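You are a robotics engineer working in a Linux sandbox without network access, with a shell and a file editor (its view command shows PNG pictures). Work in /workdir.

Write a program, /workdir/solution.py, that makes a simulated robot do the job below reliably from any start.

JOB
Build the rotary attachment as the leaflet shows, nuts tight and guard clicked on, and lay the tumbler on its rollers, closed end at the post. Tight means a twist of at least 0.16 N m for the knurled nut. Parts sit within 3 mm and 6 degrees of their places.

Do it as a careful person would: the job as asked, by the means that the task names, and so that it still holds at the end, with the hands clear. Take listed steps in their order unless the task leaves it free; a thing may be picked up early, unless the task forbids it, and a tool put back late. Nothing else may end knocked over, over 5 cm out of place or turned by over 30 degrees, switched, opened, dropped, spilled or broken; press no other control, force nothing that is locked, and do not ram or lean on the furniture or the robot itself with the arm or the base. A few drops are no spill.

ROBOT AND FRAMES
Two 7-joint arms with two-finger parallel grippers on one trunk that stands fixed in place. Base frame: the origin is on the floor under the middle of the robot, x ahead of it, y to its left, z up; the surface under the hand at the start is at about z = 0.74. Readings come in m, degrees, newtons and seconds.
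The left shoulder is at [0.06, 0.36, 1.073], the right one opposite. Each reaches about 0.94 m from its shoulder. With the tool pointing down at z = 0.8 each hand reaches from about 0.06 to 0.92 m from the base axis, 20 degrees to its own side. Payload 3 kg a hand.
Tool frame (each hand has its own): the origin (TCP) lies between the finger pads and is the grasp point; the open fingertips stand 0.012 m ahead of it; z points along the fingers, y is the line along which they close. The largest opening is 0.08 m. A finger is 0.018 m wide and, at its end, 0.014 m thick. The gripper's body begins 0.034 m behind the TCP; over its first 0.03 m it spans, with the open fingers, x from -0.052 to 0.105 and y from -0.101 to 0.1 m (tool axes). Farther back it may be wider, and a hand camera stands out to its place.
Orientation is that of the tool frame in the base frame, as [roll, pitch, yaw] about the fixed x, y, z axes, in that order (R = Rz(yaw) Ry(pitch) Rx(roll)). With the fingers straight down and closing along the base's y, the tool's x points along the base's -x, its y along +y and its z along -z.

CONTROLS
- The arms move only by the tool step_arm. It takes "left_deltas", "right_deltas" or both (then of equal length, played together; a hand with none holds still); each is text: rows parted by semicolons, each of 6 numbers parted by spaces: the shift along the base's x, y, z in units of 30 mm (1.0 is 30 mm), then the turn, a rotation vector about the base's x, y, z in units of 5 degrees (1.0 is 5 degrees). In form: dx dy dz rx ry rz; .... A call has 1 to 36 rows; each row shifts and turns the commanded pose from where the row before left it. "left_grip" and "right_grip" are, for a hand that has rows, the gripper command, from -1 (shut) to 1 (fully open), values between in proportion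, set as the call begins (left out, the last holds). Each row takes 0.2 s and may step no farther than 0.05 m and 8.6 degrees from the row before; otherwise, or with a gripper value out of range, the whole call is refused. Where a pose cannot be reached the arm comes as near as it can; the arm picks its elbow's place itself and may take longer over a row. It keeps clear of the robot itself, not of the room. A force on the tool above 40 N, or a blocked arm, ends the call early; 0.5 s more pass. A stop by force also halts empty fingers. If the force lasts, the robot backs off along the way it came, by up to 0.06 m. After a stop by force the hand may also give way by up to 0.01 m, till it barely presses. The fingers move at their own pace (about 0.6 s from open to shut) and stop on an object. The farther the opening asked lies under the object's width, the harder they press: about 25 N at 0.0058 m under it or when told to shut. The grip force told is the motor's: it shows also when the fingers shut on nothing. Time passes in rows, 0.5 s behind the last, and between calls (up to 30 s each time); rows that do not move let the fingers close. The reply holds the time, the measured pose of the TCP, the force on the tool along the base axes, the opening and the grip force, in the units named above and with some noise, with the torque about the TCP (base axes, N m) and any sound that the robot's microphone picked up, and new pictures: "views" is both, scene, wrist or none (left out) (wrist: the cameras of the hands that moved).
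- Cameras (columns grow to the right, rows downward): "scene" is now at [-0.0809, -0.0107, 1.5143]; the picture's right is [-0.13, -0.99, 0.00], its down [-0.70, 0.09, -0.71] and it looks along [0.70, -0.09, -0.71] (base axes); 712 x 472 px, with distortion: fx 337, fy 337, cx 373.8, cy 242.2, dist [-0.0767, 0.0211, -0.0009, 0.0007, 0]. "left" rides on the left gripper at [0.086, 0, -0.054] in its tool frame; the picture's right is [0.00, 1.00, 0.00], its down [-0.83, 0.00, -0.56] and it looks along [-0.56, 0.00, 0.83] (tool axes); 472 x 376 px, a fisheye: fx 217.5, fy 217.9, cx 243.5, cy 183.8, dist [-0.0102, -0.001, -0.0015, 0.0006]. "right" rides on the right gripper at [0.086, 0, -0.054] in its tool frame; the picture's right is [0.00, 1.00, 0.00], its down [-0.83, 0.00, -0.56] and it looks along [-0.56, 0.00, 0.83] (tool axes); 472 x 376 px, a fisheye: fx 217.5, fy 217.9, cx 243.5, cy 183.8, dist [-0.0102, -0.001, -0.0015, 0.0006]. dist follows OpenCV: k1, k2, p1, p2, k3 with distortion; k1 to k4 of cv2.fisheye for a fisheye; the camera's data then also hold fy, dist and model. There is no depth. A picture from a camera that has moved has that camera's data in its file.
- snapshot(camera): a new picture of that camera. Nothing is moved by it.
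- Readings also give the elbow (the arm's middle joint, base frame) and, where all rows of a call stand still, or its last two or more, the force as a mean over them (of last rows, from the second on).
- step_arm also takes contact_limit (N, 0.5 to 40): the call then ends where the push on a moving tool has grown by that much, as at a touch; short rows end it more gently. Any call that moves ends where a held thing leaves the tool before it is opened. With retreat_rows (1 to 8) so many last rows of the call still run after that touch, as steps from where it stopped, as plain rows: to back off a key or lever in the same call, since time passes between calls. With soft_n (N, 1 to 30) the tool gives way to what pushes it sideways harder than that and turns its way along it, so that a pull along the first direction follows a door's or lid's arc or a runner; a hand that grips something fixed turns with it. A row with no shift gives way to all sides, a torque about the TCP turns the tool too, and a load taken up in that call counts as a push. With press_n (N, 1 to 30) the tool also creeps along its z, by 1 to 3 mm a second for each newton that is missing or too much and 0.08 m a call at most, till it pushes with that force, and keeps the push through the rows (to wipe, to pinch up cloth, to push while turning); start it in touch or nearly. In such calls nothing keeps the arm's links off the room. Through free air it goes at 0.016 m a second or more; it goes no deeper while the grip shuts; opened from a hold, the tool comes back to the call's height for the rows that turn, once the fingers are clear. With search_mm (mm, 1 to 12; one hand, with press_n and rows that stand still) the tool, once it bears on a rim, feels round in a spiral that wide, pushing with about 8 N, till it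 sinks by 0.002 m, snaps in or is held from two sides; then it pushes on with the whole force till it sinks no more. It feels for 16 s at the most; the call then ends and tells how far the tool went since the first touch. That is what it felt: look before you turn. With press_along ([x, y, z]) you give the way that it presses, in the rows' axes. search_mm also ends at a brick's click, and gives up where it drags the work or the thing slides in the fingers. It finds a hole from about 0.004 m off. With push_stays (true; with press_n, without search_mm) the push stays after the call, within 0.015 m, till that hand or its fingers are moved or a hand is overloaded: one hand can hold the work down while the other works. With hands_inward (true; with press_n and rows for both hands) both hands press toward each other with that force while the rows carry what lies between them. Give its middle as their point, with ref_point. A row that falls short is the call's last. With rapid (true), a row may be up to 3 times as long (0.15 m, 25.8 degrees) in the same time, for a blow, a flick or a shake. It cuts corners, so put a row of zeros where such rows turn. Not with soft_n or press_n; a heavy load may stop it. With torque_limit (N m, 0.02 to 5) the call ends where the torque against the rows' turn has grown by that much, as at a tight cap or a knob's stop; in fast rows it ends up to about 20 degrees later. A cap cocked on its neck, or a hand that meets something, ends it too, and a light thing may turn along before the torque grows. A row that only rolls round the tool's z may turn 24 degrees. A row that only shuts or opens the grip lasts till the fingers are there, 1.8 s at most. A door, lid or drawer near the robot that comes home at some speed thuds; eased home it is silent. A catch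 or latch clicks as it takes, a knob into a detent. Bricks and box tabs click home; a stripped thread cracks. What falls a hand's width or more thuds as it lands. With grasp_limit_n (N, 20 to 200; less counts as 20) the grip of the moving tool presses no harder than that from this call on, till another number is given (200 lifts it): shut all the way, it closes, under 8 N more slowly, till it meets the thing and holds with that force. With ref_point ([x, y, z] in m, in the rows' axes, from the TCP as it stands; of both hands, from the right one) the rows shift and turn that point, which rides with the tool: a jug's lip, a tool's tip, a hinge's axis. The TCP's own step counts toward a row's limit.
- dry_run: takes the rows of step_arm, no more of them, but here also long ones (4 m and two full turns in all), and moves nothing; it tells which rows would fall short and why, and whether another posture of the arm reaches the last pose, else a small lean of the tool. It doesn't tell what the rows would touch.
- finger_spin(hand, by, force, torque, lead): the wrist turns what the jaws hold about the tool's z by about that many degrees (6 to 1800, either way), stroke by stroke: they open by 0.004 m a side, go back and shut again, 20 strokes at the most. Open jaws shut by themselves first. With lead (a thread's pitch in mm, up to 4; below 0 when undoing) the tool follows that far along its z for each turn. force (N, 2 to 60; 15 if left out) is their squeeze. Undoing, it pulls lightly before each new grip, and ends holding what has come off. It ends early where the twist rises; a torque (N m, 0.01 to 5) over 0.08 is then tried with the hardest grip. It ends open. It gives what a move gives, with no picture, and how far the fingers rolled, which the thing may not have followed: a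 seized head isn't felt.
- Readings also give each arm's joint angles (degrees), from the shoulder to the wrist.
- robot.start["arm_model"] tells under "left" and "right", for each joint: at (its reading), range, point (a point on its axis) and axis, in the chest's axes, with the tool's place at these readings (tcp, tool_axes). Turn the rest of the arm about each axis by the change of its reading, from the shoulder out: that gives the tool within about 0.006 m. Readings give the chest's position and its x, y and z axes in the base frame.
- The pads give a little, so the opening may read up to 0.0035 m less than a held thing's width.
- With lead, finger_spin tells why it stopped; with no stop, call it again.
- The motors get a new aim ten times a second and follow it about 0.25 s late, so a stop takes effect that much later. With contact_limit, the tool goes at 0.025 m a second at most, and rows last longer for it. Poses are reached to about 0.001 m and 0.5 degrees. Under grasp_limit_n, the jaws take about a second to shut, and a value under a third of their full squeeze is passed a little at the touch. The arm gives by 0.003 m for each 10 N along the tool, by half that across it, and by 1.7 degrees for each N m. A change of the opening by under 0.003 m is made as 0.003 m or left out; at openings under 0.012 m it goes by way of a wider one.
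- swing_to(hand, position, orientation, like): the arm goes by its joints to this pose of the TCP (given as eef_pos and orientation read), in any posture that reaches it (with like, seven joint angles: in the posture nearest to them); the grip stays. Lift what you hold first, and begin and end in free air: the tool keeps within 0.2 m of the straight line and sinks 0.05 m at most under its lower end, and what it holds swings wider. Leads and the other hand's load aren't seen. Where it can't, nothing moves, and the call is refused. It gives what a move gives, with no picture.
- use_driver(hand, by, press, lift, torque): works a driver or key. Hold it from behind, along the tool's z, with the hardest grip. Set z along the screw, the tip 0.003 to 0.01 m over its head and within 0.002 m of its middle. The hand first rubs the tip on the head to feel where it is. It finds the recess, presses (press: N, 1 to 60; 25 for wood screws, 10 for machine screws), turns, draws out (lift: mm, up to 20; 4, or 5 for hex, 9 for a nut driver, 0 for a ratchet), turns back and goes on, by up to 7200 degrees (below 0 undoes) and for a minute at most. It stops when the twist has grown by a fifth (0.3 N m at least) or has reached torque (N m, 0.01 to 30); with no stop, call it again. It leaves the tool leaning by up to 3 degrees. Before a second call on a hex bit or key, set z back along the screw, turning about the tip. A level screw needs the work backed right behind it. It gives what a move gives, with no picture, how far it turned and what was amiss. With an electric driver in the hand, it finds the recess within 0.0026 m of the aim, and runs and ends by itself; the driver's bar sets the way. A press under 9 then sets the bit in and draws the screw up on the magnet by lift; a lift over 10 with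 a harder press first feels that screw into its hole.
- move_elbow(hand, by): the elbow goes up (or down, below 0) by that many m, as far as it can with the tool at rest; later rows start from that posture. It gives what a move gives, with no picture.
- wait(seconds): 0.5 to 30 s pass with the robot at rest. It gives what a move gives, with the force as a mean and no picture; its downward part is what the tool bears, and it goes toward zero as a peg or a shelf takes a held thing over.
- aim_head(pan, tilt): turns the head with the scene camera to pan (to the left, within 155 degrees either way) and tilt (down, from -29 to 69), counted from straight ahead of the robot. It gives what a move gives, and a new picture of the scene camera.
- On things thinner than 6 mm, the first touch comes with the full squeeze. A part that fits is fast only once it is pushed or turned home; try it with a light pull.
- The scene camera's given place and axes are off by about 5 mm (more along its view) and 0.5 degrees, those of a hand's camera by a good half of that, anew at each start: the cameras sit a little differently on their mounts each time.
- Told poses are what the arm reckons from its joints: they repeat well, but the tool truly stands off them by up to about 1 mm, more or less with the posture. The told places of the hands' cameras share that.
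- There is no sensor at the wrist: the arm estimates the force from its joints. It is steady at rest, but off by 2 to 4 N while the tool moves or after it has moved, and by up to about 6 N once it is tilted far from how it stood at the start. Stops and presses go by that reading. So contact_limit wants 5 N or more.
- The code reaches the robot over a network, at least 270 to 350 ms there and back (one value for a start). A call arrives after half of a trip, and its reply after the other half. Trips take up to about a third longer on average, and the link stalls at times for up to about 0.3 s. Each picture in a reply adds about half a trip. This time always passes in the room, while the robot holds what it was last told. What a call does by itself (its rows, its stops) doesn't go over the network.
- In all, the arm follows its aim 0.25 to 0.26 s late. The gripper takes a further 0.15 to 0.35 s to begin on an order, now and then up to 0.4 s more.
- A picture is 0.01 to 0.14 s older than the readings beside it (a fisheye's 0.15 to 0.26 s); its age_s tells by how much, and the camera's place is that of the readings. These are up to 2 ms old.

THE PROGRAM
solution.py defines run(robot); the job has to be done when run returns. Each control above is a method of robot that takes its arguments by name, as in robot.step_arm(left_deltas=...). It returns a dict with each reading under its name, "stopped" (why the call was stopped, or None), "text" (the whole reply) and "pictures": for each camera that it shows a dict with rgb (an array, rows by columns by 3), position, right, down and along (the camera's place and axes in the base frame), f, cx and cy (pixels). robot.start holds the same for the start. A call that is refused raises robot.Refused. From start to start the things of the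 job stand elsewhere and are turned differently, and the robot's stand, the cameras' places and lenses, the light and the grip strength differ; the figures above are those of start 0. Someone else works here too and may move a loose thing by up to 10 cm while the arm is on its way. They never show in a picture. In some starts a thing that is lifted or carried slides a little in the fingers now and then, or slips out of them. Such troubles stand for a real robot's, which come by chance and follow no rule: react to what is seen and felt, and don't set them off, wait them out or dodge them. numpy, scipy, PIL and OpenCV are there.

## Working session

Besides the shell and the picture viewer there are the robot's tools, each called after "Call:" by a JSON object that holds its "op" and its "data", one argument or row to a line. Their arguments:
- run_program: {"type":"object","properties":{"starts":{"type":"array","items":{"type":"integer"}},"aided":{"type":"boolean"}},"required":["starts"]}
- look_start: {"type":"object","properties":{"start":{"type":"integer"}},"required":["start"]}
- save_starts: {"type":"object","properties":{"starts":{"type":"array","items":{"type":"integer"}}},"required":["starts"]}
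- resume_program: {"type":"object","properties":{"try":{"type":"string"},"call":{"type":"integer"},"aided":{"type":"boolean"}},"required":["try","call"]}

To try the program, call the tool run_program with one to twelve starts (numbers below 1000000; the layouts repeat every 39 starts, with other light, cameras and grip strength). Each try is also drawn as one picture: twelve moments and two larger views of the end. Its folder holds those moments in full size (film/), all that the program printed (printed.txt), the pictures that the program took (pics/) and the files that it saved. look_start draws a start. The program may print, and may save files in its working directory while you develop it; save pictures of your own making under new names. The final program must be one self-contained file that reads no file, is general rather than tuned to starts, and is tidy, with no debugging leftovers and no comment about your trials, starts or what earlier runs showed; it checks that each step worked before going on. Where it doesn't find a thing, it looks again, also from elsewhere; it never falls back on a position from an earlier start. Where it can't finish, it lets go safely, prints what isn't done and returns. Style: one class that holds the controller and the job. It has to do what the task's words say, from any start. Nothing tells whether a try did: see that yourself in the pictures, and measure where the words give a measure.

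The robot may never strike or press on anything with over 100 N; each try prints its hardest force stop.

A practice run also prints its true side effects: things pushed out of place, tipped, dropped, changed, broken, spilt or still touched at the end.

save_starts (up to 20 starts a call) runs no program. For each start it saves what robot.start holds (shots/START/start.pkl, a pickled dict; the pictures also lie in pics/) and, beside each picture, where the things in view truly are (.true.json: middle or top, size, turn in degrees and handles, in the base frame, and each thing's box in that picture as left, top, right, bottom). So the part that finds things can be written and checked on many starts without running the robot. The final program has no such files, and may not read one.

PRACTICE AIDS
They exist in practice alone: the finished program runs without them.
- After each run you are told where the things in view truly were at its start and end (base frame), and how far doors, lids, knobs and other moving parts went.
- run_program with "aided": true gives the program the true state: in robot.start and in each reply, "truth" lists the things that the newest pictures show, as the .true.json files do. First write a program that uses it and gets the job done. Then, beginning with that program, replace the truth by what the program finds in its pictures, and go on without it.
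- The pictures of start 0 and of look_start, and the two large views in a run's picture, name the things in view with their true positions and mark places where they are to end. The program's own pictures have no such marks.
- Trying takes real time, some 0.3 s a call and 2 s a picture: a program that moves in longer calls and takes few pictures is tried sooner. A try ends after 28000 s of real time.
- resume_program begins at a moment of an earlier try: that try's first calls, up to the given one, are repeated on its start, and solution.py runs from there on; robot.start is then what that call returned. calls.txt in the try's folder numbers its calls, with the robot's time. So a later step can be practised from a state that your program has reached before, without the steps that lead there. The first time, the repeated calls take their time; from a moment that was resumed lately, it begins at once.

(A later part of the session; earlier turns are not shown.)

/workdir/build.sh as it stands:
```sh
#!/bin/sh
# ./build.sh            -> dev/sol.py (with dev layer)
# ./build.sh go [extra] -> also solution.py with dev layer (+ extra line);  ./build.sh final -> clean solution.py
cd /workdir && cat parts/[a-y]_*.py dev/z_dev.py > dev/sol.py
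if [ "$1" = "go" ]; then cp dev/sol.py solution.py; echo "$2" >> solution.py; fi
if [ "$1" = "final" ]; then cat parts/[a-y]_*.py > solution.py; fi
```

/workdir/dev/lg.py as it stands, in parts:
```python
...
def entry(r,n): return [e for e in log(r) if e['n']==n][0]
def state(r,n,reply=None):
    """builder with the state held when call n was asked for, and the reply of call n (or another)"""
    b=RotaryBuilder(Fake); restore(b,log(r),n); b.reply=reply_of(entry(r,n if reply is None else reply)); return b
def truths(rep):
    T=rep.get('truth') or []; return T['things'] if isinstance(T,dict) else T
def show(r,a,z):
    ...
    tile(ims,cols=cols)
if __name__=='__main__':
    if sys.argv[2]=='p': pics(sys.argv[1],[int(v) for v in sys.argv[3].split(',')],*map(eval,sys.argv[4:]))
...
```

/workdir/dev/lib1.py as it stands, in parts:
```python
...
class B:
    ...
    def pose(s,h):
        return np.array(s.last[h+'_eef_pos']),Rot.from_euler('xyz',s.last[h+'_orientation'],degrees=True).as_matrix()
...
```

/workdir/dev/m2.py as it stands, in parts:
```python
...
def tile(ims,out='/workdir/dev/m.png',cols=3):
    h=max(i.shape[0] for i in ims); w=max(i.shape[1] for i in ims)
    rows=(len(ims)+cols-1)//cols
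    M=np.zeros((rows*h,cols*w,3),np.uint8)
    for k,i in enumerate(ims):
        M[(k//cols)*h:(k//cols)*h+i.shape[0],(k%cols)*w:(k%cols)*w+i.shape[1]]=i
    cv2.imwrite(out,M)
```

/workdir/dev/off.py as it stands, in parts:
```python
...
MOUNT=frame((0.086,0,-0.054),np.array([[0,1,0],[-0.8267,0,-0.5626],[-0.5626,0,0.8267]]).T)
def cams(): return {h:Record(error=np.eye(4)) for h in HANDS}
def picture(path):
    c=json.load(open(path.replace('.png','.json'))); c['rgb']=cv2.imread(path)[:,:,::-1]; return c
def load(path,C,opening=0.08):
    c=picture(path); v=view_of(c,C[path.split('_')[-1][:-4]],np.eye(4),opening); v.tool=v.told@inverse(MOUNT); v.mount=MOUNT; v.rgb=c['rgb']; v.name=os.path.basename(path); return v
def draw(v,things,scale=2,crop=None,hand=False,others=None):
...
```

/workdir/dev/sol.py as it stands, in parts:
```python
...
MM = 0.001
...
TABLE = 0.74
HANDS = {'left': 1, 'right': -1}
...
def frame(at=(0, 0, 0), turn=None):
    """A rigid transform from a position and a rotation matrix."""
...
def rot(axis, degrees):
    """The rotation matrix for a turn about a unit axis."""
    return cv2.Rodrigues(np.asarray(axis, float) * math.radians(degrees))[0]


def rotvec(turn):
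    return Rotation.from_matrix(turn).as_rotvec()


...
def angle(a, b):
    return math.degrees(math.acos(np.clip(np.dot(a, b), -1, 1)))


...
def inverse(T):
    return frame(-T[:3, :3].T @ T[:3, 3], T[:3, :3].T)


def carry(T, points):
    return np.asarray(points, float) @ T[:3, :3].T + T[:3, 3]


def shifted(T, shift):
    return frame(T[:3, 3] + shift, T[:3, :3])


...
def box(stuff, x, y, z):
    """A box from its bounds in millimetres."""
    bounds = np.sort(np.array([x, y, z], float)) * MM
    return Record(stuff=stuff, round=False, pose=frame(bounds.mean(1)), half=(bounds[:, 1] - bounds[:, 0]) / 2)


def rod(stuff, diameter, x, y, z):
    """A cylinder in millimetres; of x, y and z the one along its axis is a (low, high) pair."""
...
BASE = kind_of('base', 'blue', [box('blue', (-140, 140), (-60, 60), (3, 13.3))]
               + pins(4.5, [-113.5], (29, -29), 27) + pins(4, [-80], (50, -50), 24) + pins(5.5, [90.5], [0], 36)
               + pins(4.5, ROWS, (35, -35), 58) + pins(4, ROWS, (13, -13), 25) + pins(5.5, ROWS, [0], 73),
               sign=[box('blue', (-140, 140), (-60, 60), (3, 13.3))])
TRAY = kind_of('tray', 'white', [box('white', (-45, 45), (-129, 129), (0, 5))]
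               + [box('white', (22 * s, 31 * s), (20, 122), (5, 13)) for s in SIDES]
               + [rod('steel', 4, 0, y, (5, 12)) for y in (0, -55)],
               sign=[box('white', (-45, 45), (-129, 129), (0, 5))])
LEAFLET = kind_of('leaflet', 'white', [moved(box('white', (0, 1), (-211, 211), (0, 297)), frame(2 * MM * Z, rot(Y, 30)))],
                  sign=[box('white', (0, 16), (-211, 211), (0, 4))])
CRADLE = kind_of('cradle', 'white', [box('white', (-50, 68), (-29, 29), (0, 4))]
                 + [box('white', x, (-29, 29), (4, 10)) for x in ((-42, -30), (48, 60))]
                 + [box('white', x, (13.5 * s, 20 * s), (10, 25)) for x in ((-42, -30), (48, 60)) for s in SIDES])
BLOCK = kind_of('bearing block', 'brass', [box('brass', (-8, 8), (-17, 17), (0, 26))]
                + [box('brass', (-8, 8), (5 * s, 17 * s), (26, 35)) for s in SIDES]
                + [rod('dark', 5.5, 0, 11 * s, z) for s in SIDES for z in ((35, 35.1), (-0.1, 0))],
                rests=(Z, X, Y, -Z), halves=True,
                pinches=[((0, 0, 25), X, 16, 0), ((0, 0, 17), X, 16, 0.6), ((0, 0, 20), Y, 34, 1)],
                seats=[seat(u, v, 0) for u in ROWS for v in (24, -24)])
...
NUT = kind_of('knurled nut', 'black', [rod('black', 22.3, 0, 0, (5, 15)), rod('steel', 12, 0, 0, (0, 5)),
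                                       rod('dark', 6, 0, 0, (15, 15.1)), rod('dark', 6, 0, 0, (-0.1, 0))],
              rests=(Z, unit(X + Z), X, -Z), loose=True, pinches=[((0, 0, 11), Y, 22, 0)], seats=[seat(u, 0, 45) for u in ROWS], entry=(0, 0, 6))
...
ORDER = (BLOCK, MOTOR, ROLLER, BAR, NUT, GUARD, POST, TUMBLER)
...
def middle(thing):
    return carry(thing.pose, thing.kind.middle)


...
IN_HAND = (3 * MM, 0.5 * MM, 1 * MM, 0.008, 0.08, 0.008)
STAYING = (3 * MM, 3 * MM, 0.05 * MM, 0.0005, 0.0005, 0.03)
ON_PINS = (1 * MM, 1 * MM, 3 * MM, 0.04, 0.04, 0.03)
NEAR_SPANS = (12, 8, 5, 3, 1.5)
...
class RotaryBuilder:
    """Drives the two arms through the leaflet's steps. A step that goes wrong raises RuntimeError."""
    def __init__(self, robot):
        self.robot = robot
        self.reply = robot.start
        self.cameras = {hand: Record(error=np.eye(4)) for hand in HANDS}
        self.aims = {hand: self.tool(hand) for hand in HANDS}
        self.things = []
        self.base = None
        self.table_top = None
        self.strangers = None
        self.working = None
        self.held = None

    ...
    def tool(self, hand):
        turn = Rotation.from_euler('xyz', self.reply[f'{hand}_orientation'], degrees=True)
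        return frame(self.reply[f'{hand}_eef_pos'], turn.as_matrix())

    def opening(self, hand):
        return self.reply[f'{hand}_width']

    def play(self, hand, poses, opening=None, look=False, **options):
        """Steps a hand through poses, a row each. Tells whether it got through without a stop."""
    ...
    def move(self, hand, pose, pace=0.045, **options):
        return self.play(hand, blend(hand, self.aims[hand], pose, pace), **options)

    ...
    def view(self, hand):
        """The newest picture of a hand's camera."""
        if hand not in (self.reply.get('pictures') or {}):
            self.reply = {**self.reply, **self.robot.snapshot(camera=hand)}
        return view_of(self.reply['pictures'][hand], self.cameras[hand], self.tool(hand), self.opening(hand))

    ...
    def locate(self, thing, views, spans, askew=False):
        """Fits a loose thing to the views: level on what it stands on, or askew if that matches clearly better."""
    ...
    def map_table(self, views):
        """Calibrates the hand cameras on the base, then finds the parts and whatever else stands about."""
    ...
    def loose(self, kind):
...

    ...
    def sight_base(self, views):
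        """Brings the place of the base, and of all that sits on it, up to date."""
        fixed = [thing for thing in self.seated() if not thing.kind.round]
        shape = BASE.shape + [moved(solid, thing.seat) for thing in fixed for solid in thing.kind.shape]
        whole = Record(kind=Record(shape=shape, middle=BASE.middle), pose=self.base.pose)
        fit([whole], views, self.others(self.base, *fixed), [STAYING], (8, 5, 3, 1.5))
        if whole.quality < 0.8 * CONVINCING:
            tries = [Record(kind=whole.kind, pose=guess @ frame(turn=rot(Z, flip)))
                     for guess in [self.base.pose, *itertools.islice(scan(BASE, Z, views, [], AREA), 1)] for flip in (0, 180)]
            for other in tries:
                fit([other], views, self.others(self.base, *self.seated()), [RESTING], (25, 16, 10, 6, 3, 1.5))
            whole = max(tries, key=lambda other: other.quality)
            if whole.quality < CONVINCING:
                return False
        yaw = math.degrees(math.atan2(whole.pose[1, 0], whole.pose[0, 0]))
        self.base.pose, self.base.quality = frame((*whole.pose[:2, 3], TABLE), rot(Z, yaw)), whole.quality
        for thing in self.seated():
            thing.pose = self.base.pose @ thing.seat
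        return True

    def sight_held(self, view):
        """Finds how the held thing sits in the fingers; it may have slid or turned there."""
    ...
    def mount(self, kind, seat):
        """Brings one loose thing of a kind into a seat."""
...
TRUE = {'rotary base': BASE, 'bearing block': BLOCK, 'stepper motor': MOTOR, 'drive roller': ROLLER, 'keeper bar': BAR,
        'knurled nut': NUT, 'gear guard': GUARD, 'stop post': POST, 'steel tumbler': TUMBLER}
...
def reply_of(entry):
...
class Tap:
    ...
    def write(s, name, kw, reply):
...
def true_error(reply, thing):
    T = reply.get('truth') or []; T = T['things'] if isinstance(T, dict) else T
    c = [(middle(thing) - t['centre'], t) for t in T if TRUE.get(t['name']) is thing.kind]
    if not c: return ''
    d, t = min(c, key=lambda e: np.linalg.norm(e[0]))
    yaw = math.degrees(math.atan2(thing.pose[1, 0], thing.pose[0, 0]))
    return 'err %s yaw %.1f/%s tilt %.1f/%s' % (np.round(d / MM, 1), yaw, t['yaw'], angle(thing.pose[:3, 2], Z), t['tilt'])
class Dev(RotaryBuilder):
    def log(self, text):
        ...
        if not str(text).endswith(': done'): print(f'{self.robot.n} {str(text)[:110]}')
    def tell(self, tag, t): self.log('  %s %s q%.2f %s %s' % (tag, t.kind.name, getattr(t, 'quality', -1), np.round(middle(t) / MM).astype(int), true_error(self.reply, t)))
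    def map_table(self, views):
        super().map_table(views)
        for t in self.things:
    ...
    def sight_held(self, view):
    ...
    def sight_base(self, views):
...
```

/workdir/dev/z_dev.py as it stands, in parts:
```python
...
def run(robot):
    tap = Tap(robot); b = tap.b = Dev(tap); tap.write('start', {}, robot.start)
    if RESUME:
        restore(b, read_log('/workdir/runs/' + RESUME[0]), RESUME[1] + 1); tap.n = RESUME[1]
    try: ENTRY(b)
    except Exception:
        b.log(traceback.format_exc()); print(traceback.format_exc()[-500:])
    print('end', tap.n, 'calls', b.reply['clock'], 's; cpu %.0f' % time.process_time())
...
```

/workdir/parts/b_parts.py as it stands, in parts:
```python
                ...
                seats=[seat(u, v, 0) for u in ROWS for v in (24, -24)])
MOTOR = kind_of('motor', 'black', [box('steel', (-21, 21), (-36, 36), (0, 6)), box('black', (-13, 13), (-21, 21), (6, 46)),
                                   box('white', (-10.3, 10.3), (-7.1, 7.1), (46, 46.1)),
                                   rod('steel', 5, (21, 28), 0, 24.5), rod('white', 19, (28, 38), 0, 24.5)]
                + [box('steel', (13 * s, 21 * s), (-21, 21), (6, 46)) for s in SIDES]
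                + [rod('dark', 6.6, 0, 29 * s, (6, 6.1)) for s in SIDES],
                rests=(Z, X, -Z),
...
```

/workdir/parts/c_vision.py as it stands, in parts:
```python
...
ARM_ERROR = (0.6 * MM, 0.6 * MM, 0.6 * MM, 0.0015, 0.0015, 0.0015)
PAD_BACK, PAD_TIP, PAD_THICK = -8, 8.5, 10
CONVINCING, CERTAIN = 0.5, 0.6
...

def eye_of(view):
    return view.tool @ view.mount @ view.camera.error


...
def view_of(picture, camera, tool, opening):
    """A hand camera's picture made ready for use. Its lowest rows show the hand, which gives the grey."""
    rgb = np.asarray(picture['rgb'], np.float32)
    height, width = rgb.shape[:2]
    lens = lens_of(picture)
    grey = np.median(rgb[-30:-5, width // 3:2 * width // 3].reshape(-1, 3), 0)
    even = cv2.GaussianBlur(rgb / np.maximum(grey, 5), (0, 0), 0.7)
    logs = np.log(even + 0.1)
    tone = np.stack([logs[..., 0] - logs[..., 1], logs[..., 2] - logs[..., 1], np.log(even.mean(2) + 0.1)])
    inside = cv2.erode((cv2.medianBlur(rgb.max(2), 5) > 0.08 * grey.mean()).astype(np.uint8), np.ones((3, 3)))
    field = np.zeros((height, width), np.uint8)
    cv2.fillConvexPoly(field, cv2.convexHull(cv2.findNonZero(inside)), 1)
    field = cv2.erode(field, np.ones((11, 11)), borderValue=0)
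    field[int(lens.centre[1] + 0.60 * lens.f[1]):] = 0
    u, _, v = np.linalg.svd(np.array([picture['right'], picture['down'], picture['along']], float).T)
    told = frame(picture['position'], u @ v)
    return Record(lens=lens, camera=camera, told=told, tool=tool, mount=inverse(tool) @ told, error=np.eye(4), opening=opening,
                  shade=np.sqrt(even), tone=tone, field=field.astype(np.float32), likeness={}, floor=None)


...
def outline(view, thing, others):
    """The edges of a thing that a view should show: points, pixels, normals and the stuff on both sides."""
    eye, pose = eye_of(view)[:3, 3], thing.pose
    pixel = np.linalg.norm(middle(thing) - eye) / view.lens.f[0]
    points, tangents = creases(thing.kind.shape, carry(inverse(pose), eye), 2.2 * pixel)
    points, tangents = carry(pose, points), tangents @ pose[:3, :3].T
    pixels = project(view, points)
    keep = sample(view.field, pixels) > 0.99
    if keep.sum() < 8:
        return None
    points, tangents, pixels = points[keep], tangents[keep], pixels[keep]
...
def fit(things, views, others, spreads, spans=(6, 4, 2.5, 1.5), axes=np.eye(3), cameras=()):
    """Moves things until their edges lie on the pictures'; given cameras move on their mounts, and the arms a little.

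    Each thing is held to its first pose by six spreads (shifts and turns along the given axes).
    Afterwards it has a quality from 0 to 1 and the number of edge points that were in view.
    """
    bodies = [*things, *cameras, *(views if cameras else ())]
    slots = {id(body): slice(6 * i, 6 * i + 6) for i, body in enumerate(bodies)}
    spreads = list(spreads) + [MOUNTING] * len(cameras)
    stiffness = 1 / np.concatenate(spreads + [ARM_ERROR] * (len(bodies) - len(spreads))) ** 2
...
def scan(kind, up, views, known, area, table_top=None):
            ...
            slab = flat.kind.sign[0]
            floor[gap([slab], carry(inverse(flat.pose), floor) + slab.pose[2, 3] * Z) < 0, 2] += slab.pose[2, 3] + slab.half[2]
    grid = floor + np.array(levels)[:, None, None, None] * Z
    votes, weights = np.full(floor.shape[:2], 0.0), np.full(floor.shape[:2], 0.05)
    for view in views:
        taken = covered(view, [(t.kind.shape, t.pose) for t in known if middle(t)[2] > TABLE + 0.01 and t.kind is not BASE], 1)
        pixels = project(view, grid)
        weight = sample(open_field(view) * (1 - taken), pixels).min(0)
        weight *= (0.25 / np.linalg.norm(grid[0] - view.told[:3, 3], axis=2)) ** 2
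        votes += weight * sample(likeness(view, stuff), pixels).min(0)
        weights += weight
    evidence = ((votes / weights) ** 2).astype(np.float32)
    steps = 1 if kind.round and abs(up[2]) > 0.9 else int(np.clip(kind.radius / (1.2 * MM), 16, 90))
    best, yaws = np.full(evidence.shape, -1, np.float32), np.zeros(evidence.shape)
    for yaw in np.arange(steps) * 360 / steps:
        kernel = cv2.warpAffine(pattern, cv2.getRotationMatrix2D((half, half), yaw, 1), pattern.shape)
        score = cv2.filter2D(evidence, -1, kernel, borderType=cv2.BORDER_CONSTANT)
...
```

```bash
cd /workdir; python - <<'E'
p='parts/c_vision.py'; s=open(p).read()
s=s.replace("view.tool @ view.mount @ view.camera.error","view.tool @ view.camera.mount @ view.camera.error")
s=s.replace("""    u, _, v = np.linalg.svd(np.array([picture['right'], picture['down'], picture['along']], float).T)
    told = frame(picture['position'], u @ v)
    return Record(lens=lens, camera=camera, told=told, tool=tool, mount=inverse(tool) @ told, error=np.eye(4), opening=opening,
""","""    return Record(lens=lens, camera=camera, tool=tool, error=np.eye(4), opening=opening,
""")
s=s.replace("def eye_of(view):","""def camera_of(picture, tool):
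    \"\"\"A hand camera: its place on the tool as told, and the error of that, which calibration finds.\"\"\"
    u, _, v = np.linalg.svd(np.array([picture['right'], picture['down'], picture['along']], float).T)
    return Record(mount=inverse(tool) @ frame(picture['position'], u @ v), error=np.eye(4))


def eye_of(view):""")
s=s.replace("view.told[:3, 3]","eye_of(view)[:3, 3]").replace("-8, 8.5, 10","-8, 9, 10")
open(p,'w').write(s)
for p in ('parts/d_plan.py','parts/e_job.py'):
    s=open(p).read().replace("view.told[:3, 3]","eye_of(view)[:3, 3]")
    s=s.replace("""        self.cameras = {hand: Record(error=np.eye(4)) for hand in HANDS}
""","        self.cameras = {}\n")
    s=s.replace("""        return view_of(self.reply['pictures'][hand], self.cameras[hand], self.tool(hand), self.opening(hand))""",
"""        picture, tool = self.reply['pictures'][hand], self.tool(hand)
        return view_of(picture, self.cameras.setdefault(hand, camera_of(picture, tool)), tool, self.opening(hand))""")
    s=s.replace("STAYING = (3 * MM, 3 * MM, 0.05 * MM, 0.0005, 0.0005, 0.03)","STAYING = (3 * MM, 3 * MM, 0.5 * MM, 0.0015, 0.0015, 0.03)")
    s=s.replace("""        whole = Record(kind=Record(shape=shape, middle=BASE.middle), pose=self.base.pose)
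""","""        yaw = math.degrees(math.atan2(self.base.pose[1, 0], self.base.pose[0, 0]))
        whole = Record(kind=Record(shape=shape, middle=BASE.middle), pose=frame((*self.base.pose[:2, 3], TABLE), rot(Z, yaw)))
""")
    s=s.replace("""        yaw = math.degrees(math.atan2(whole.pose[1, 0], whole.pose[0, 0]))
        self.base.pose, self.base.quality = frame((*whole.pose[:2, 3], TABLE), rot(Z, yaw)), whole.quality
""","""        self.base.pose, self.base.quality = whole.pose, whole.quality
""")
    open(p,'w').write(s)
p='dev/off.py'; s=open(p).read()
s=s.replace("def cams(): return {h:Record(error=np.eye(4)) for h in HANDS}","def cams(): return {h:Record(error=np.eye(4),mount=MOUNT) for h in HANDS}")
s=s.replace("v=view_of(c,C[path.split('_')[-1][:-4]],np.eye(4),opening); v.tool=v.told@inverse(MOUNT); v.mount=MOUNT; ","v=view_of(c,C.setdefault(path.split('_')[-1][:-4],Record(error=np.eye(4),mount=MOUNT)),camera_of(c,np.eye(4)).mount@inverse(MOUNT),opening); ")
open(p,'w').write(s)
p='dev/lg.py'; s=open(p).read()
s=s.replace("b.reply=reply_of(entry(r,n if reply is None else reply)); return b","b.reply=reply_of(entry(r,n if reply is None else reply))\n    for c in b.cameras.values(): vars(c).setdefault('mount',MOUNT)\n    return b")
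open(p,'w').write(s)
E
./build.sh; cd dev; cat > ev.py <<'E'
# replays survey + near vision of logged runs against the truth
from lg import *
import sol
def terr(rep,t):
    c=[(middle(t)-u['centre']-np.array([0,0,.0005*(t.kind in(BLOCK,NUT))+.002*(t.kind is BASE)]),u) for u in truths(rep) if TRUE.get(u['name']) is t.kind]
    if not c: return None,None
    d,u=min(c,key=lambda e:np.linalg.norm(e[0])); return d*1000,u
def survey(r,verbose=True):
    L=log(r); b=RotaryBuilder(Fake); V=[]; T=[]
    for e in L:
        if e['n']==0 or e['stack'].startswith('survey'):
            b.reply=reply_of(e); T+=truths(b.reply)
            for h in b.reply['pictures']:
                if h in HANDS:
                    v=b.view(h); v.rgb=b.reply['pictures'][h]['rgb']; v.name='%d%s'%(e['n'],h[0])
                    if e['n']: V.append(v)
    t0=time.time(); b.map_table(V); b.V=V
    if verbose:
        print(r,'%.0fs'%(time.time()-t0),[np.r_[c.error[:3,3],rotvec(c.error[:3,:3])]*1000 for c in b.cameras.values()])
        print('  ','; '.join('%s q%.2f %s'%(t.kind.name.split()[-1],t.quality,'' if (d:=terr({'truth':T},t)[0]) is None else np.round(d,1)) for t in b.things if t.kind is not CRADLE))
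        print('   MISSING',[k.name for k in (TRAY,LEAFLET)+ORDER if len(b.loose(k))<(len(k.seats) or 1)])
    return b
def near(r,C,verbose):
    L=log(r); S={}
    for e in L[:-1]:
        for h in (e['reply'].get('pictures') or {}):
            if h not in HANDS or not e['n']: continue
            if e['stack'].endswith('take>travel'):
                b=state(r,e['n']); b.cameras=C; v=b.view(h); t=min([t for t in b.things if t.kind.seats],key=lambda t:np.linalg.norm(middle(t)-carry(v.tool,(0,0,.06))))
                b.locate(t,[v],NEAR_SPANS); d,u=terr(b.reply,t)
                if d is not None and t.quality>.3:
                    d=d@v.tool[:3,:3]; S.setdefault('pick',[]).append(d)
                    if verbose: print(e['n'],h[0],'pick',t.kind.name,'q%.2f'%t.quality,d,'tilt %.1f/%s'%(angle(t.pose[:3,2],Z),u['tilt']))
            if e['stack'].endswith('insert>travel'):
                b=state(r,e['n']); b.cameras=C; v=b.view(h); t=b.held; t.pose=v.tool@t.in_hand
                try: b.sight_held(v)
                except RuntimeError as x: print(e['n'],x)
                b.sight_base([v]); d,u=terr(b.reply,t); db,_=terr(b.reply,b.base)
                if d is None or db is None: continue
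                S.setdefault('held',[]).append(d@v.tool[:3,:3]); S.setdefault('rel',[]).append((d-db)@v.tool[:3,:3]); S.setdefault('base',[]).append(db)
                if verbose: print(e['n'],h[0],'held',t.kind.name,'q%.2f'%t.quality,d,'tilt %.1f/%s'%(angle(t.pose[:3,2],Z),u['tilt']),'base q%.2f'%b.base.quality,db,'rel',d-db)
    for k,a in S.items(): print('  ',k,len(a),'mean',np.mean(a,0),'sd',np.std(a,0))
if __name__=='__main__':
    for r in sys.argv[2:]:
        b=survey(r)
        if 'n' in sys.argv[1]: near(r,b.cameras,'v' in sys.argv[1])
E
python ev.py nv 013_start2; python ev.py n 013_start0
```

```text
013_start2 15s [array([-0.83, -3.08, -2.28, -4.2 ,  1.15,  2.19]), array([-4.06, -1.51, -3.51,  0.8 ,  5.09, -6.82])]
   base q0.80 [-0.6 -0.  -0. ]; leaflet q0.82 ; tray q0.67 ; roller q0.75 [-1.1 -2.   0.3]; roller q0.69 [-0.9 -0.5  0.1]; tumbler q0.58 [-1.2 -0.2  0.1]; motor q0.73 [-1.1  0.4  0. ]; guard q0.76 [-1.2 -1.4 -0. ]; bar q0.83 [-1.   0.   0.1]; bar q0.82 [-1.   0.1  0. ]; post q0.81 [-1.3 -0.8 -0.3]; block q0.78 [-0.9  0.9  0.1]; block q0.74 [-0.7  0.3  0.1]; block q0.72 [-0.4  0.7  0.1]; block q0.69 [-1.   1.1  0.1]; nut q0.73 [-0.7  0.2  0.1]; nut q0.71 [-0.5 -0.2 -1.4]
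   MISSING []
10 l pick bearing block q0.74 [ 1.56  0.1  -0.52] tilt 0.0/0
14 l held bearing block q0.85 [ 0.09  0.81 -1.18] tilt 0.4/0 base q0.75 [-1.51  0.5  -0.96] rel [ 1.6   0.31 -0.23]
15 l held bearing block q0.82 [ 0.07  0.27 -0.95] tilt 0.4/0 base q0.73 [-1.53  0.12  0.01] rel [ 1.6   0.15 -0.96]
20 l pick bearing block q0.76 [ 1.06  0.4  -0.23] tilt 0.0/0
24 l held bearing block q0.81 [-1.63 -0.35 -0.42] tilt 0.3/0 base q0.81 [-1.48  0.2  -0.26] rel [-0.15 -0.56 -0.16]
25 l held bearing block q0.79 [-0.92 -0.36  0.14] tilt 0.5/0 base q0.79 [-1.3   0.32 -0.03] rel [ 0.38 -0.67  0.17]
32 l pick bearing block q0.70 [ 1.92  0.04 -1.23] tilt 0.0/0
36 l held bearing block q0.65 [-1.66 -0.36 -0.37] tilt 0.6/0 base q0.68 [-3.22  1.07 -0.75] rel [ 1.56 -1.43  0.38]
37 l held bearing block q0.65 [0.22 0.06 0.1 ] tilt 1.0/1 base q0.72 [-2.57  0.03 -0.26] rel [2.79 0.03 0.36]
38 l held bearing block q0.66 [ 0.12  0.07 -0.99] tilt 0.2/0 base q0.70 [-2.38  1.46 -0.62] rel [ 2.5  -1.39 -0.37]
43 l pick bearing block q0.77 [ 0.78 -0.46  0.11] tilt 0.0/0
47 l held bearing block q0.80 [-0.79  0.68 -0.72] tilt 0.7/1 base q0.74 [0.4  1.06 0.21] rel [-1.19 -0.38 -0.93]
48 l held bearing block q0.80 [-0.45  0.31 -1.13] tilt 0.5/0 base q0.71 [0.47 1.39 0.07] rel [-0.92 -1.08 -1.2 ]
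54 l held bearing block q0.79 [-1.22 -0.06 -2.09] tilt 0.6/1 base q0.72 [ 0.32  1.3  -0.4 ] rel [-1.53 -1.36 -1.69]
58 l held bearing block q0.78 [-0.49 -0.19 -1.31] tilt 0.7/0 base q0.72 [-0.17  1.25 -0.47] rel [-0.32 -1.43 -0.84]
70 r pick bearing block q0.72 [-0.24  0.63 -0.1 ] tilt 0.0/0
74 r held bearing block q0.78 [-0.71  0.47 -0.12] tilt 0.3/0 base q0.74 [-1.56  1.01  0.19] rel [ 0.85 -0.53 -0.32]
75 r held bearing block q0.81 [-0.68  0.45 -0.38] tilt 0.3/0 base q0.77 [-1.81  0.79 -0.5 ] rel [ 1.12 -0.35  0.12]
84 l pick motor q0.66 [ 0.74 -0.06  0.04] tilt 0.0/0
88 l held motor q0.62 [0.09 1.56 1.74] tilt 7.4/0 base q0.65 [-1.45 -0.91 -0.38] rel [1.54 2.46 2.12]
92 l held motor q0.61 [0.37 1.15 2.27] tilt 0.5/8 base q0.60 [-1.29 -0.79  0.06] rel [1.66 1.93 2.21]
97 l held motor q0.61 [-0.18  1.57  1.67] tilt 0.4/7 base q0.61 [-1.29 -0.74  0.17] rel [1.11 2.32 1.5 ]
105 l pick motor q0.69 [ 0.66 -0.45  0.02] tilt 0.0/0
110 l held motor q0.64 [-0.62 -1.81  2.04] tilt 1.7/0 base q0.66 [-1.45 -0.81  0.04] rel [ 0.83 -1.    2.  ]
118 r pick roller q0.70 [-0.01 -0.42  0.07] tilt 90.0/90
122 r held roller q0.65 [-0.4  -0.39  1.09] tilt 89.6/90 base q0.54 [-0.82 -0.77  0.67] rel [0.42 0.39 0.42]
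127 r pick roller q0.70 [ 0.27 -1.45  0.1 ] tilt 90.0/90
131 r held roller q0.69 [-0.23  1.   -0.18] tilt 89.5/90 base q0.65 [-1.16  0.02  0.66] rel [ 0.93  0.98 -0.83]
137 l pick keeper bar q0.85 [-0.07 -0.03  1.22] tilt 0.8/0
142 l held keeper bar q0.79 [-0.4  -0.34 -0.48] tilt 0.3/1 base q0.67 [-1.83  0.2  -0.11] rel [ 1.42 -0.54 -0.37]
146 l held keeper bar q0.84 [-0.35 -0.35  0.3 ] tilt 0.5/1 base q0.66 [-1.34  0.51 -0.02] rel [ 0.99 -0.87  0.33]
156 l pick keeper bar q0.90 [-0.46 -0.05  1.83] tilt 1.8/0
161 l held keeper bar q0.74 [ 0.43  0.33 -0.01] tilt 4.3/2 base q0.63 [-0.19  0.61 -0.06] rel [ 0.62 -0.28  0.05]
167 l held keeper bar q0.81 [0.35 0.06 1.67] tilt 1.5/2 base q0.61 [-0.39  0.85  0.08] rel [ 0.73 -0.79  1.59]
173 l held keeper bar q0.73 [ 0.69 -0.08  1.55] tilt 0.2/1 base q0.60 [-0.14  0.9   0.32] rel [ 0.82 -0.99  1.23]
   pick 11 mean [ 0.57 -0.16  0.12] sd [0.72 0.52 0.77]
   held 24 mean [ 0.14  0.   -0.18] sd [0.98 0.37 1.13]
   rel 24 mean [-0.9  -0.14 -0.03] sd [1.08 0.86 1.2 ]
   base 24 mean [-1.15  0.4  -0.1 ] sd [0.92 0.74 0.39]
013_start0 15s [array([-3.54, -2.78,  2.41, -2.43, -7.57,  0.03]), array([-3.27,  1.44, -0.6 ,  0.84,  0.32, -2.49])]
   base q0.79 [ 0.5 -0.3  0.1]; leaflet q0.74 ; tray q0.70 ; roller q0.79 [-0.4 -1.9 -0.3]; roller q0.71 [-0.4 -0.4 -0.2]; tumbler q0.63 [ 0.3 -1.   0.1]; motor q0.78 [0.6 1.  0.1]; guard q0.78 [-0.2 -1.3  0. ]; bar q0.85 [0.2 0.2 0. ]; bar q0.84 [0.1 0.4 0. ]; post q0.78 [-0.2 -0.3 -0.3]; block q0.72 [0.5 0.3 0.1]; block q0.71 [0.3 0.9 0.1]; block q0.70 [0.9 1.2 0.1]; block q0.69 [0.3 1.2 0.1]; nut q0.77 [0.2 0.1 0.1]; nut q0.74 [-0.1 -0.2 -0.3]
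   MISSING []
   pick 7 mean [ 0.41 -0.31 -0.12] sd [0.66 0.34 0.07]
   held 12 mean [-0.63  0.48  0.38] sd [0.86 0.37 0.42]
   rel 12 mean [-0.85  0.62 -0.01] sd [0.98 0.46 0.37]
   base 12 mean [-0.12  0.01 -0.37] sd [0.6  0.35 0.45]
```

```bash
cd /workdir/dev; cat > v6.py <<'E'
from ev import *
import pickle
def calib(r):
    f='/workdir/runs/%s/cal.pkl'%r
    if not os.path.exists(f): pickle.dump(survey(r,False).cameras,open(f,'wb'))
    return pickle.load(open(f,'rb'))
def big(v,t,others,S=5,pad=12):
    e=outline(v,t,others); lo=np.maximum(e.pixels.min(0).astype(int)-pad,0); hi=e.pixels.max(0).astype(int)+pad
    im=cv2.resize((255*(v.rgb[lo[1]:hi[1],lo[0]:hi[0],::-1]/255)**0.65).astype(np.uint8),None,fx=S,fy=S,interpolation=cv2.INTER_CUBIC)
    for p in (e.pixels-lo+.5)*S-.5: cv2.circle(im,(int(round(p[0])),int(round(p[1]))),1,(0,255,0),-1)
    return im[::-1,::-1]
if __name__=='__main__':
    r='013_start2'; C=calib(r); ims=[]
    for n in (88,110):
        b=state(r,n); b.cameras=C; v=b.view('left'); v.rgb=b.reply['pictures']['left']['rgb']; t=b.held; t.pose=v.tool@t.in_hand
        fit([t],[v],b.things,[(3*MM,.3*MM,.03*MM,.0005,.0005,.003)],NEAR_SPANS,axes=v.tool[:3,:3]); print(say(t),terr(b.reply,t)[0])
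        ims.append(big(v,t,b.things))
    tile(ims,cols=2)
E
python v6.py
```

```text
motor         [811.8 158.2 797.8] yaw  -96.4 tilt   0.4 q 0.54 n 468 [-0.2   0.17 -0.16]
motor         [809.5 156.8 798. ] yaw  -96.4 tilt   0.3 q 0.53 n 470 [-0.47 -0.2   0.04]
```

View /workdir/dev/m.png

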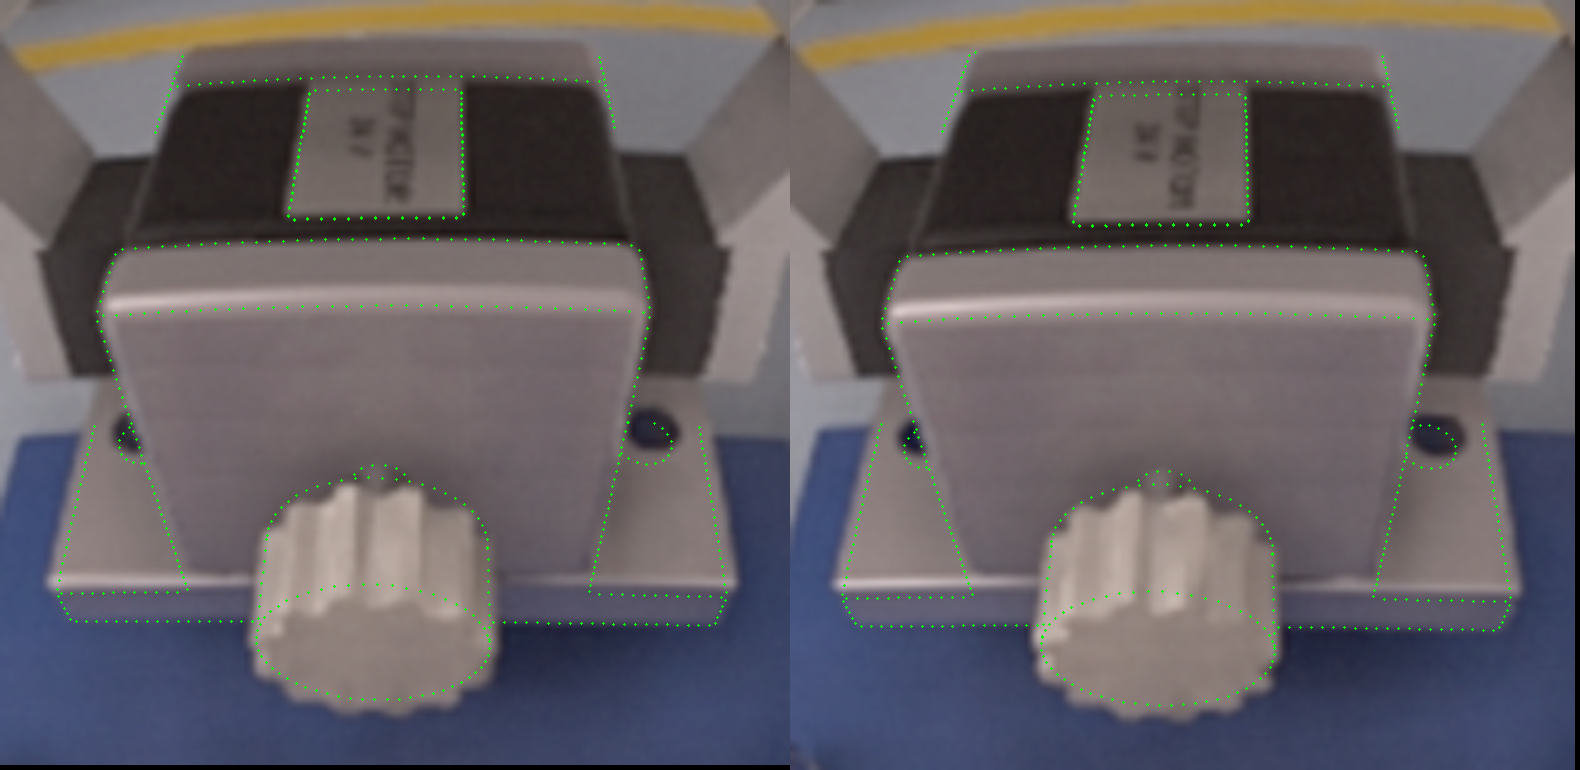

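```bash
cd /workdir; python - <<'E'
p='parts/b_parts.py'; s=open(p).read()
s=s.replace("box('steel', (-21, 21), (-36, 36), (0, 6)), box('black', (-13, 13), (-21, 21), (6, 46))","box('steel', (-21, 21), (-36, 36), (0, 8)), box('black', (-13, 13), (-21, 21), (8, 46))")
s=s.replace("rod('steel', 5, (21, 28), 0, 24.5), rod('white', 19, (28, 38), 0, 24.5)","rod('steel', 5, (21, 29), 0, 24.5), rod('white', 19, (29, 39), 0, 24.5)")
s=s.replace("(-21, 21), (6, 46)) for s","(-21, 21), (8, 46)) for s").replace("29 * s, (6, 6.1)","29 * s, (8, 8.1)")
open(p,'w').write(s)
p='dev/z_dev.py'; s=open(p).read()
s=s.replace("RESUME[1] + 1); tap.n = RESUME[1]","RESUME[1] + 1); tap.n = RESUME[1]\n        for c in b.cameras.values(): vars(c).setdefault('mount', frame((0.086,0,-0.054),np.array([[0,1,0],[-0.8267,0,-0.5626],[-0.5626,0,0.8267]]).T))")
open(p,'w').write(s)
E
cat > dev/x1.py <<'E'
RESUME = ('013_start2', 51)
def ENTRY(b):
    h = 'left'; G = shifted(b.tool(h), np.array([-2.0, -0.3, 0]) * MM)
    def rel(): return np.round((b.tool(h) - G)[:3, 3] / MM, 1)
    def say(t): b.log('   %s -> %s F %s %s' % (t, rel(), b.reply[h + '_contact_force'], (b.reply['stopped'] or '')[25:60]))
    def down():
        a = b.aims[h]; ok = b.move(h, shifted(a, (G[2, 3] - 0.02 - a[2, 3]) * Z), 0.005, contact_limit=6); say('down'); return ok
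    for method in ('own', 'search'):
        for dx, dy in ((1.5, 0), (0, -2.3), (-2.5, 2), (3.5, 1)):
            b.log('%s %s %s' % (method, dx, dy))
            P = shifted(G, np.array([dx, dy, 0]) * MM); b.move(h, P)
            for k in range(3):
                if down(): break
                a = b.aims[h]
                if method == 'own':
                    t = np.arange(1, 25) / 24; R = (2.5 + k) * MM
                    b.play(h, [shifted(a, -2.5 * MM * Z)] + [shifted(a, np.array([R * min(1, 1.6 * u, 8 * (1 - u)) * math.cos(18 * u), R * min(1, 1.6 * u, 8 * (1 - u)) * math.sin(18 * u), -(2.5 + 3.5 * u) * MM])) for u in t]); say('spiral')
                    b.aims[h] = b.aims[h]; m = b.tool(h); b.move(h, frame(m[:3, 3], a[:3, :3]))
                else:
                    b.play(h, [a] * 2, press_n=8, search_mm=4, press_along=[0, 0, -1]); say('search'); b.log('      ' + b.reply['text'].split('\n')[-1][:230])
                    if rel()[2] < -14: break
            a = b.aims[h]; b.move(h, shifted(a, (G[2, 3] + 0.004 - a[2, 3]) * Z), 0.02, look=True); v = b.view(h); b.sight_held(v); b.sight_base([v])
E
./build.sh go "$(cat dev/x1.py)"
```

```text
(no output)
```

Call:
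{"op": "resume_program", "data": {
  "try": "013_start2",
  "call": 51,
  "aided": true
}}

```text
start 2: the program ran to its end; ended at 273 s after 43 calls; force stops 0; side effects: rt block1 is still touched; picture: runs/015_start2/film.png
truly, at the start (base frame, m): rotary base middle [0.801, 0.054, 0.776], turned -96.0 degrees; bearing block middle [0.629, 0.205, 0.757], turned 73.0 degrees; bearing block middle [0.741, 0.31, 0.757], turned -54.0 degrees; bearing block middle [0.833, 0.244, 0.757], turned 123.0 degrees; bearing block middle [0.813, 0.303, 0.757], turned 144.0 degrees; stepper motor middle [0.638, 0.293, 0.763], turned 157.0 degrees; drive roller middle [0.732, -0.251, 0.763], turned -90.0 degrees; drive roller middle [0.732, -0.309, 0.763], turned -90.0 degrees; keeper bar middle [0.645, 0.147, 0.758], turned -87.0 degrees; keeper bar middle [0.645, 0.1, 0.758], turned -90.0 degrees; stop post middle [0.645, -0.06, 0.793], turned 0.0 degrees; steel tumbler middle [0.671, -0.171, 0.796], turned 29.0 degrees; knurled nut middle [0.66, 0.051, 0.752], turned -2.0 degrees; knurled nut middle [0.594, -0.045, 0.75], turned -79.0 degrees; gear guard middle [0.592, -0.192, 0.767], turned -173.0 degrees; gripper finger middle [0.645, 0.41, 0.764], turned 8.0 degrees
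truly, at the end (base frame, m): rotary base middle [0.799, 0.053, 0.776], turned -97.0 degrees; bearing block middle [0.782, 0.11, 0.771], turned 83.0 degrees; bearing block middle [0.761, -0.061, 0.824], turned -96.0 degrees; bearing block middle [0.829, 0.104, 0.771], turned 83.0 degrees; bearing block middle [0.808, -0.066, 0.771], turned 83.0 degrees; stepper motor middle [0.638, 0.293, 0.763], turned 157.0 degrees; drive roller middle [0.732, -0.251, 0.763], turned -90.0 degrees; drive roller middle [0.732, -0.309, 0.763], turned -90.0 degrees; keeper bar middle [0.645, 0.147, 0.758], turned -87.0 degrees; keeper bar middle [0.645, 0.1, 0.758], turned -90.0 degrees; stop post middle [0.645, -0.06, 0.793], turned 0.0 degrees; steel tumbler middle [0.671, -0.171, 0.796], turned 29.0 degrees; knurled nut middle [0.66, 0.051, 0.752], turned -2.0 degrees; knurled nut middle [0.594, -0.045, 0.75], turned -79.0 degrees; gear guard middle [0.592, -0.192, 0.767], turned -173.0 degrees; leaflet middle [0.989, -0.005, 0.873], turned -90.0 degrees
end 94 calls 272.4 s; cpu 2
```

```bash
cd /workdir; cat runs/015_start2/trace.txt | sed 's/bearing block//' | cut -c1-250
```

```text
  51  146.8 own 1.5 0
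  53  149.9    down -> [ 0.8 -0.4 -8.7] F [-1.7, 0.7, -1.9] nd): the force on the tool changed 
  54  155.7    spiral -> [  0.7  -0.6 -13.1] F [-1.0, 1.3, -1.6] 
  56  158.3    down -> [  0.9  -0.4 -18.9] F [-1.8, 2.3, -0.1] 
  57  159.8   held(slid [ 0.1 -0.9  0. ] 0.3)  q0.76 [762 -62 823] err [-1.5 -1.  -2. ] yaw -96.2/-96.0 tilt 0.4/0
  57  159.8   base(True moved [0.7 0.5] 0.06) base q0.72 [800  54 778] err [-0.6  0.1  1.9] yaw -96.1/-96.0 tilt 0.1/0
  57  159.8 own 0 -2.3
  59  163.1    down -> [-0.4 -2.6 -6.6] F [-1.1, 0.0, 0.4] nd): the force on the tool changed 
  60  168.9    spiral -> [  0.4  -0.7 -11.9] F [-0.9, 3.9, 0.1] 
  62  171.5    down -> [  0.4  -0.5 -19. ] F [-0.5, 2.2, 0.7] 
  63  172.9   held(slid [ 0.1 -0.  -0.1] 0.2)  q0.78 [762 -63 823] err [-2.  -0.5 -1.7] yaw -96.1/-96.0 tilt 0.7/0
  63  172.9   base(True moved [-0.2  0.1] 0.03) base q0.72 [800  54 778] err [-0.8  0.2  1.8] yaw -96.2/-96.0 tilt 0.1/0
  63  172.9 own -2.5 2
  65  176.3    down -> [-2.5  1.1 -6.6] F [-0.1, 0.5, -0.1] nd): the force on the tool changed 
  66  182.1    spiral -> [ -2.8   1.3 -12.3] F [1.3, -0.1, -1.4] 
  68  184.8    down -> [ -2.9   0.7 -19. ] F [3.8, 0.1, -1.8] 
  69  186.3   held(slid [-0.  0.  0.] 0.2)  q0.76 [759 -60 823] err [-2.1 -0.5 -1.6] yaw -96.0/-96.0 tilt 0.4/1
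  69  186.3   base(True moved [-1.2  0.6] 0.49) base q0.73 [799  55 778] err [-0.1 -0.2  1.7] yaw -96.6/-97.0 tilt 0.1/0
  69  186.3 own 3.5 1
  71  189.3    down -> [ 2.2  0.8 -4.6] F [-4.0, 2.0, 0.9] nd): the force on the tool changed 
  72  195.3    spiral -> [ 2.6  0.7 -4.8] F [-5.3, 3.5, 8.1] 
  74  197.8    down -> [ 2.7  0.7 -4.7] F [-0.1, 0.9, 0.3] nd): the force on the tool changed 
  75  203.7    spiral -> [  0.2  -0.3 -11.3] F [-6.7, 2.3, -1.1] 
  77  206.3    down -> [ -0.4  -0.1 -19.3] F [-0.7, 0.4, -1.0] 
  78  207.9   held(slid [-0.2 -0.  -0.1] 0.7)  q0.78 [762 -61 824] err [-2.3 -1.  -1.4] yaw -96.0/-96.0 tilt 1.1/0
  78  207.9   base(True moved [ 0.6 -0.7] 0.26) base q0.71 [799  54 778] err [-0.5  0.1  1.7] yaw -96.4/-97.0 tilt 0.1/0
  78  207.9 search 1.5 0
  80  211.2    down -> [ 1.1  0.1 -6.6] F [-0.8, 0.1, 0.9] nd): the force on the tool changed 
  81  211.2 STOP stopped in row 2 (left hand): it sank and bears again, or is held from two sides; the commanded pose is now the measured one
  81  217.8    search -> [ -0.9  -0.4 -49.3] F [0.4, 0.1, 1.0] nd): it sank and bears again, or is
  81  217.8       stopped in row 2 (left hand): it sank and bears again, or is held from two sides; the commanded pose is now the measured one
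  82  219.6   held(slid [-0.  0.  0.] 0.0)  q0.78 [761 -61 823] err [-2.3 -0.7 -0.9] yaw -96.1/-96.0 tilt 1.0/0
  82  219.6   base(True moved [-0.1  0.3] 0.03) base q0.71 [799  54 778] err [-0.6  0.4  1.8] yaw -96.4/-97.0 tilt 0.1/0
  82  219.6 search 0 -2.3
  84  222.9    down -> [ 0.  -2.1 -6.6] F [-0.5, 0.2, 0.9] nd): the force on the tool changed 
  85  222.9 STOP stopped in row 2 (left hand): it sank and bears again, or is held from two sides; the commanded pose is now the measured one
  85  229.6    search -> [ -0.4   0.  -49.2] F [0.8, -0.4, -0.4] nd): it sank and bears again, or is
  85  229.6       stopped in row 2 (left hand): it sank and bears again, or is held from two sides; the commanded pose is now the measured one
  86  231.5   held(slid [-0.1  0.   0. ] 0.1)  q0.78 [761 -61 822] err [-1.7 -0.5 -1.8] yaw -96.0/-96.0 tilt 0.7/0
  86  231.5   base(True moved [ 0.3 -0.1] 0.02) base q0.72 [800  54 778] err [-0.3  0.4  1.5] yaw -96.4/-97.0 tilt 0.1/0
  86  231.5 search -2.5 2
  88  234.9    down -> [ -1.3   1.4 -11.4] F [2.8, -3.2, -3.0] nd): the force on the tool changed 
  89  256.8    search -> [ -6.6   1.6 -49.4] F [-6.3, 1.6, 8.5] 
  89  256.8       head pan, tilt: [4.8, 44.4]
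  90  258.9   held(slid [-0.4  0.   0.2] 0.6)  q0.77 [756 -58 817] err [-2.5 -0.1 -2.2] yaw -97.7/-98.0 tilt 0.8/0
  90  258.9   base(True moved [-3.7 -0.2] 1.51) base q0.69 [796  54 777] err [-1.   0.2  1.4] yaw -97.9/-98.0 tilt 0.1/0
  90  258.9 search 3.5 1
  92  261.6    down -> [ 2.   0.6 -4.6] F [-4.4, 2.3, -0.5] nd): the force on the tool changed 
  93  261.6 STOP stopped in row 2 (left hand): it sank and bears again, or is held from two sides; the commanded pose is now the measured one
  93  270.5    search -> [ -2.7   0.  -48.7] F [0.9, -1.0, -0.5] nd): it sank and bears again, or is
  93  270.5       stopped in row 2 (left hand): it sank and bears again, or is held from two sides; the commanded pose is now the measured one
  94  272.4   held(slid [ 0.1 -0.  -0.3] 0.4)  q0.77 [758 -61 822] err [-2.5 -0.9 -1.9] yaw -95.5/-96.0 tilt 1.0/2
  94  272.4   base(True moved [ 2.3 -1. ] 0.94) base q0.70 [798  53 778] err [-0.7  0.1  1.7] yaw -96.9/-97.0 tilt 0.1/0
```

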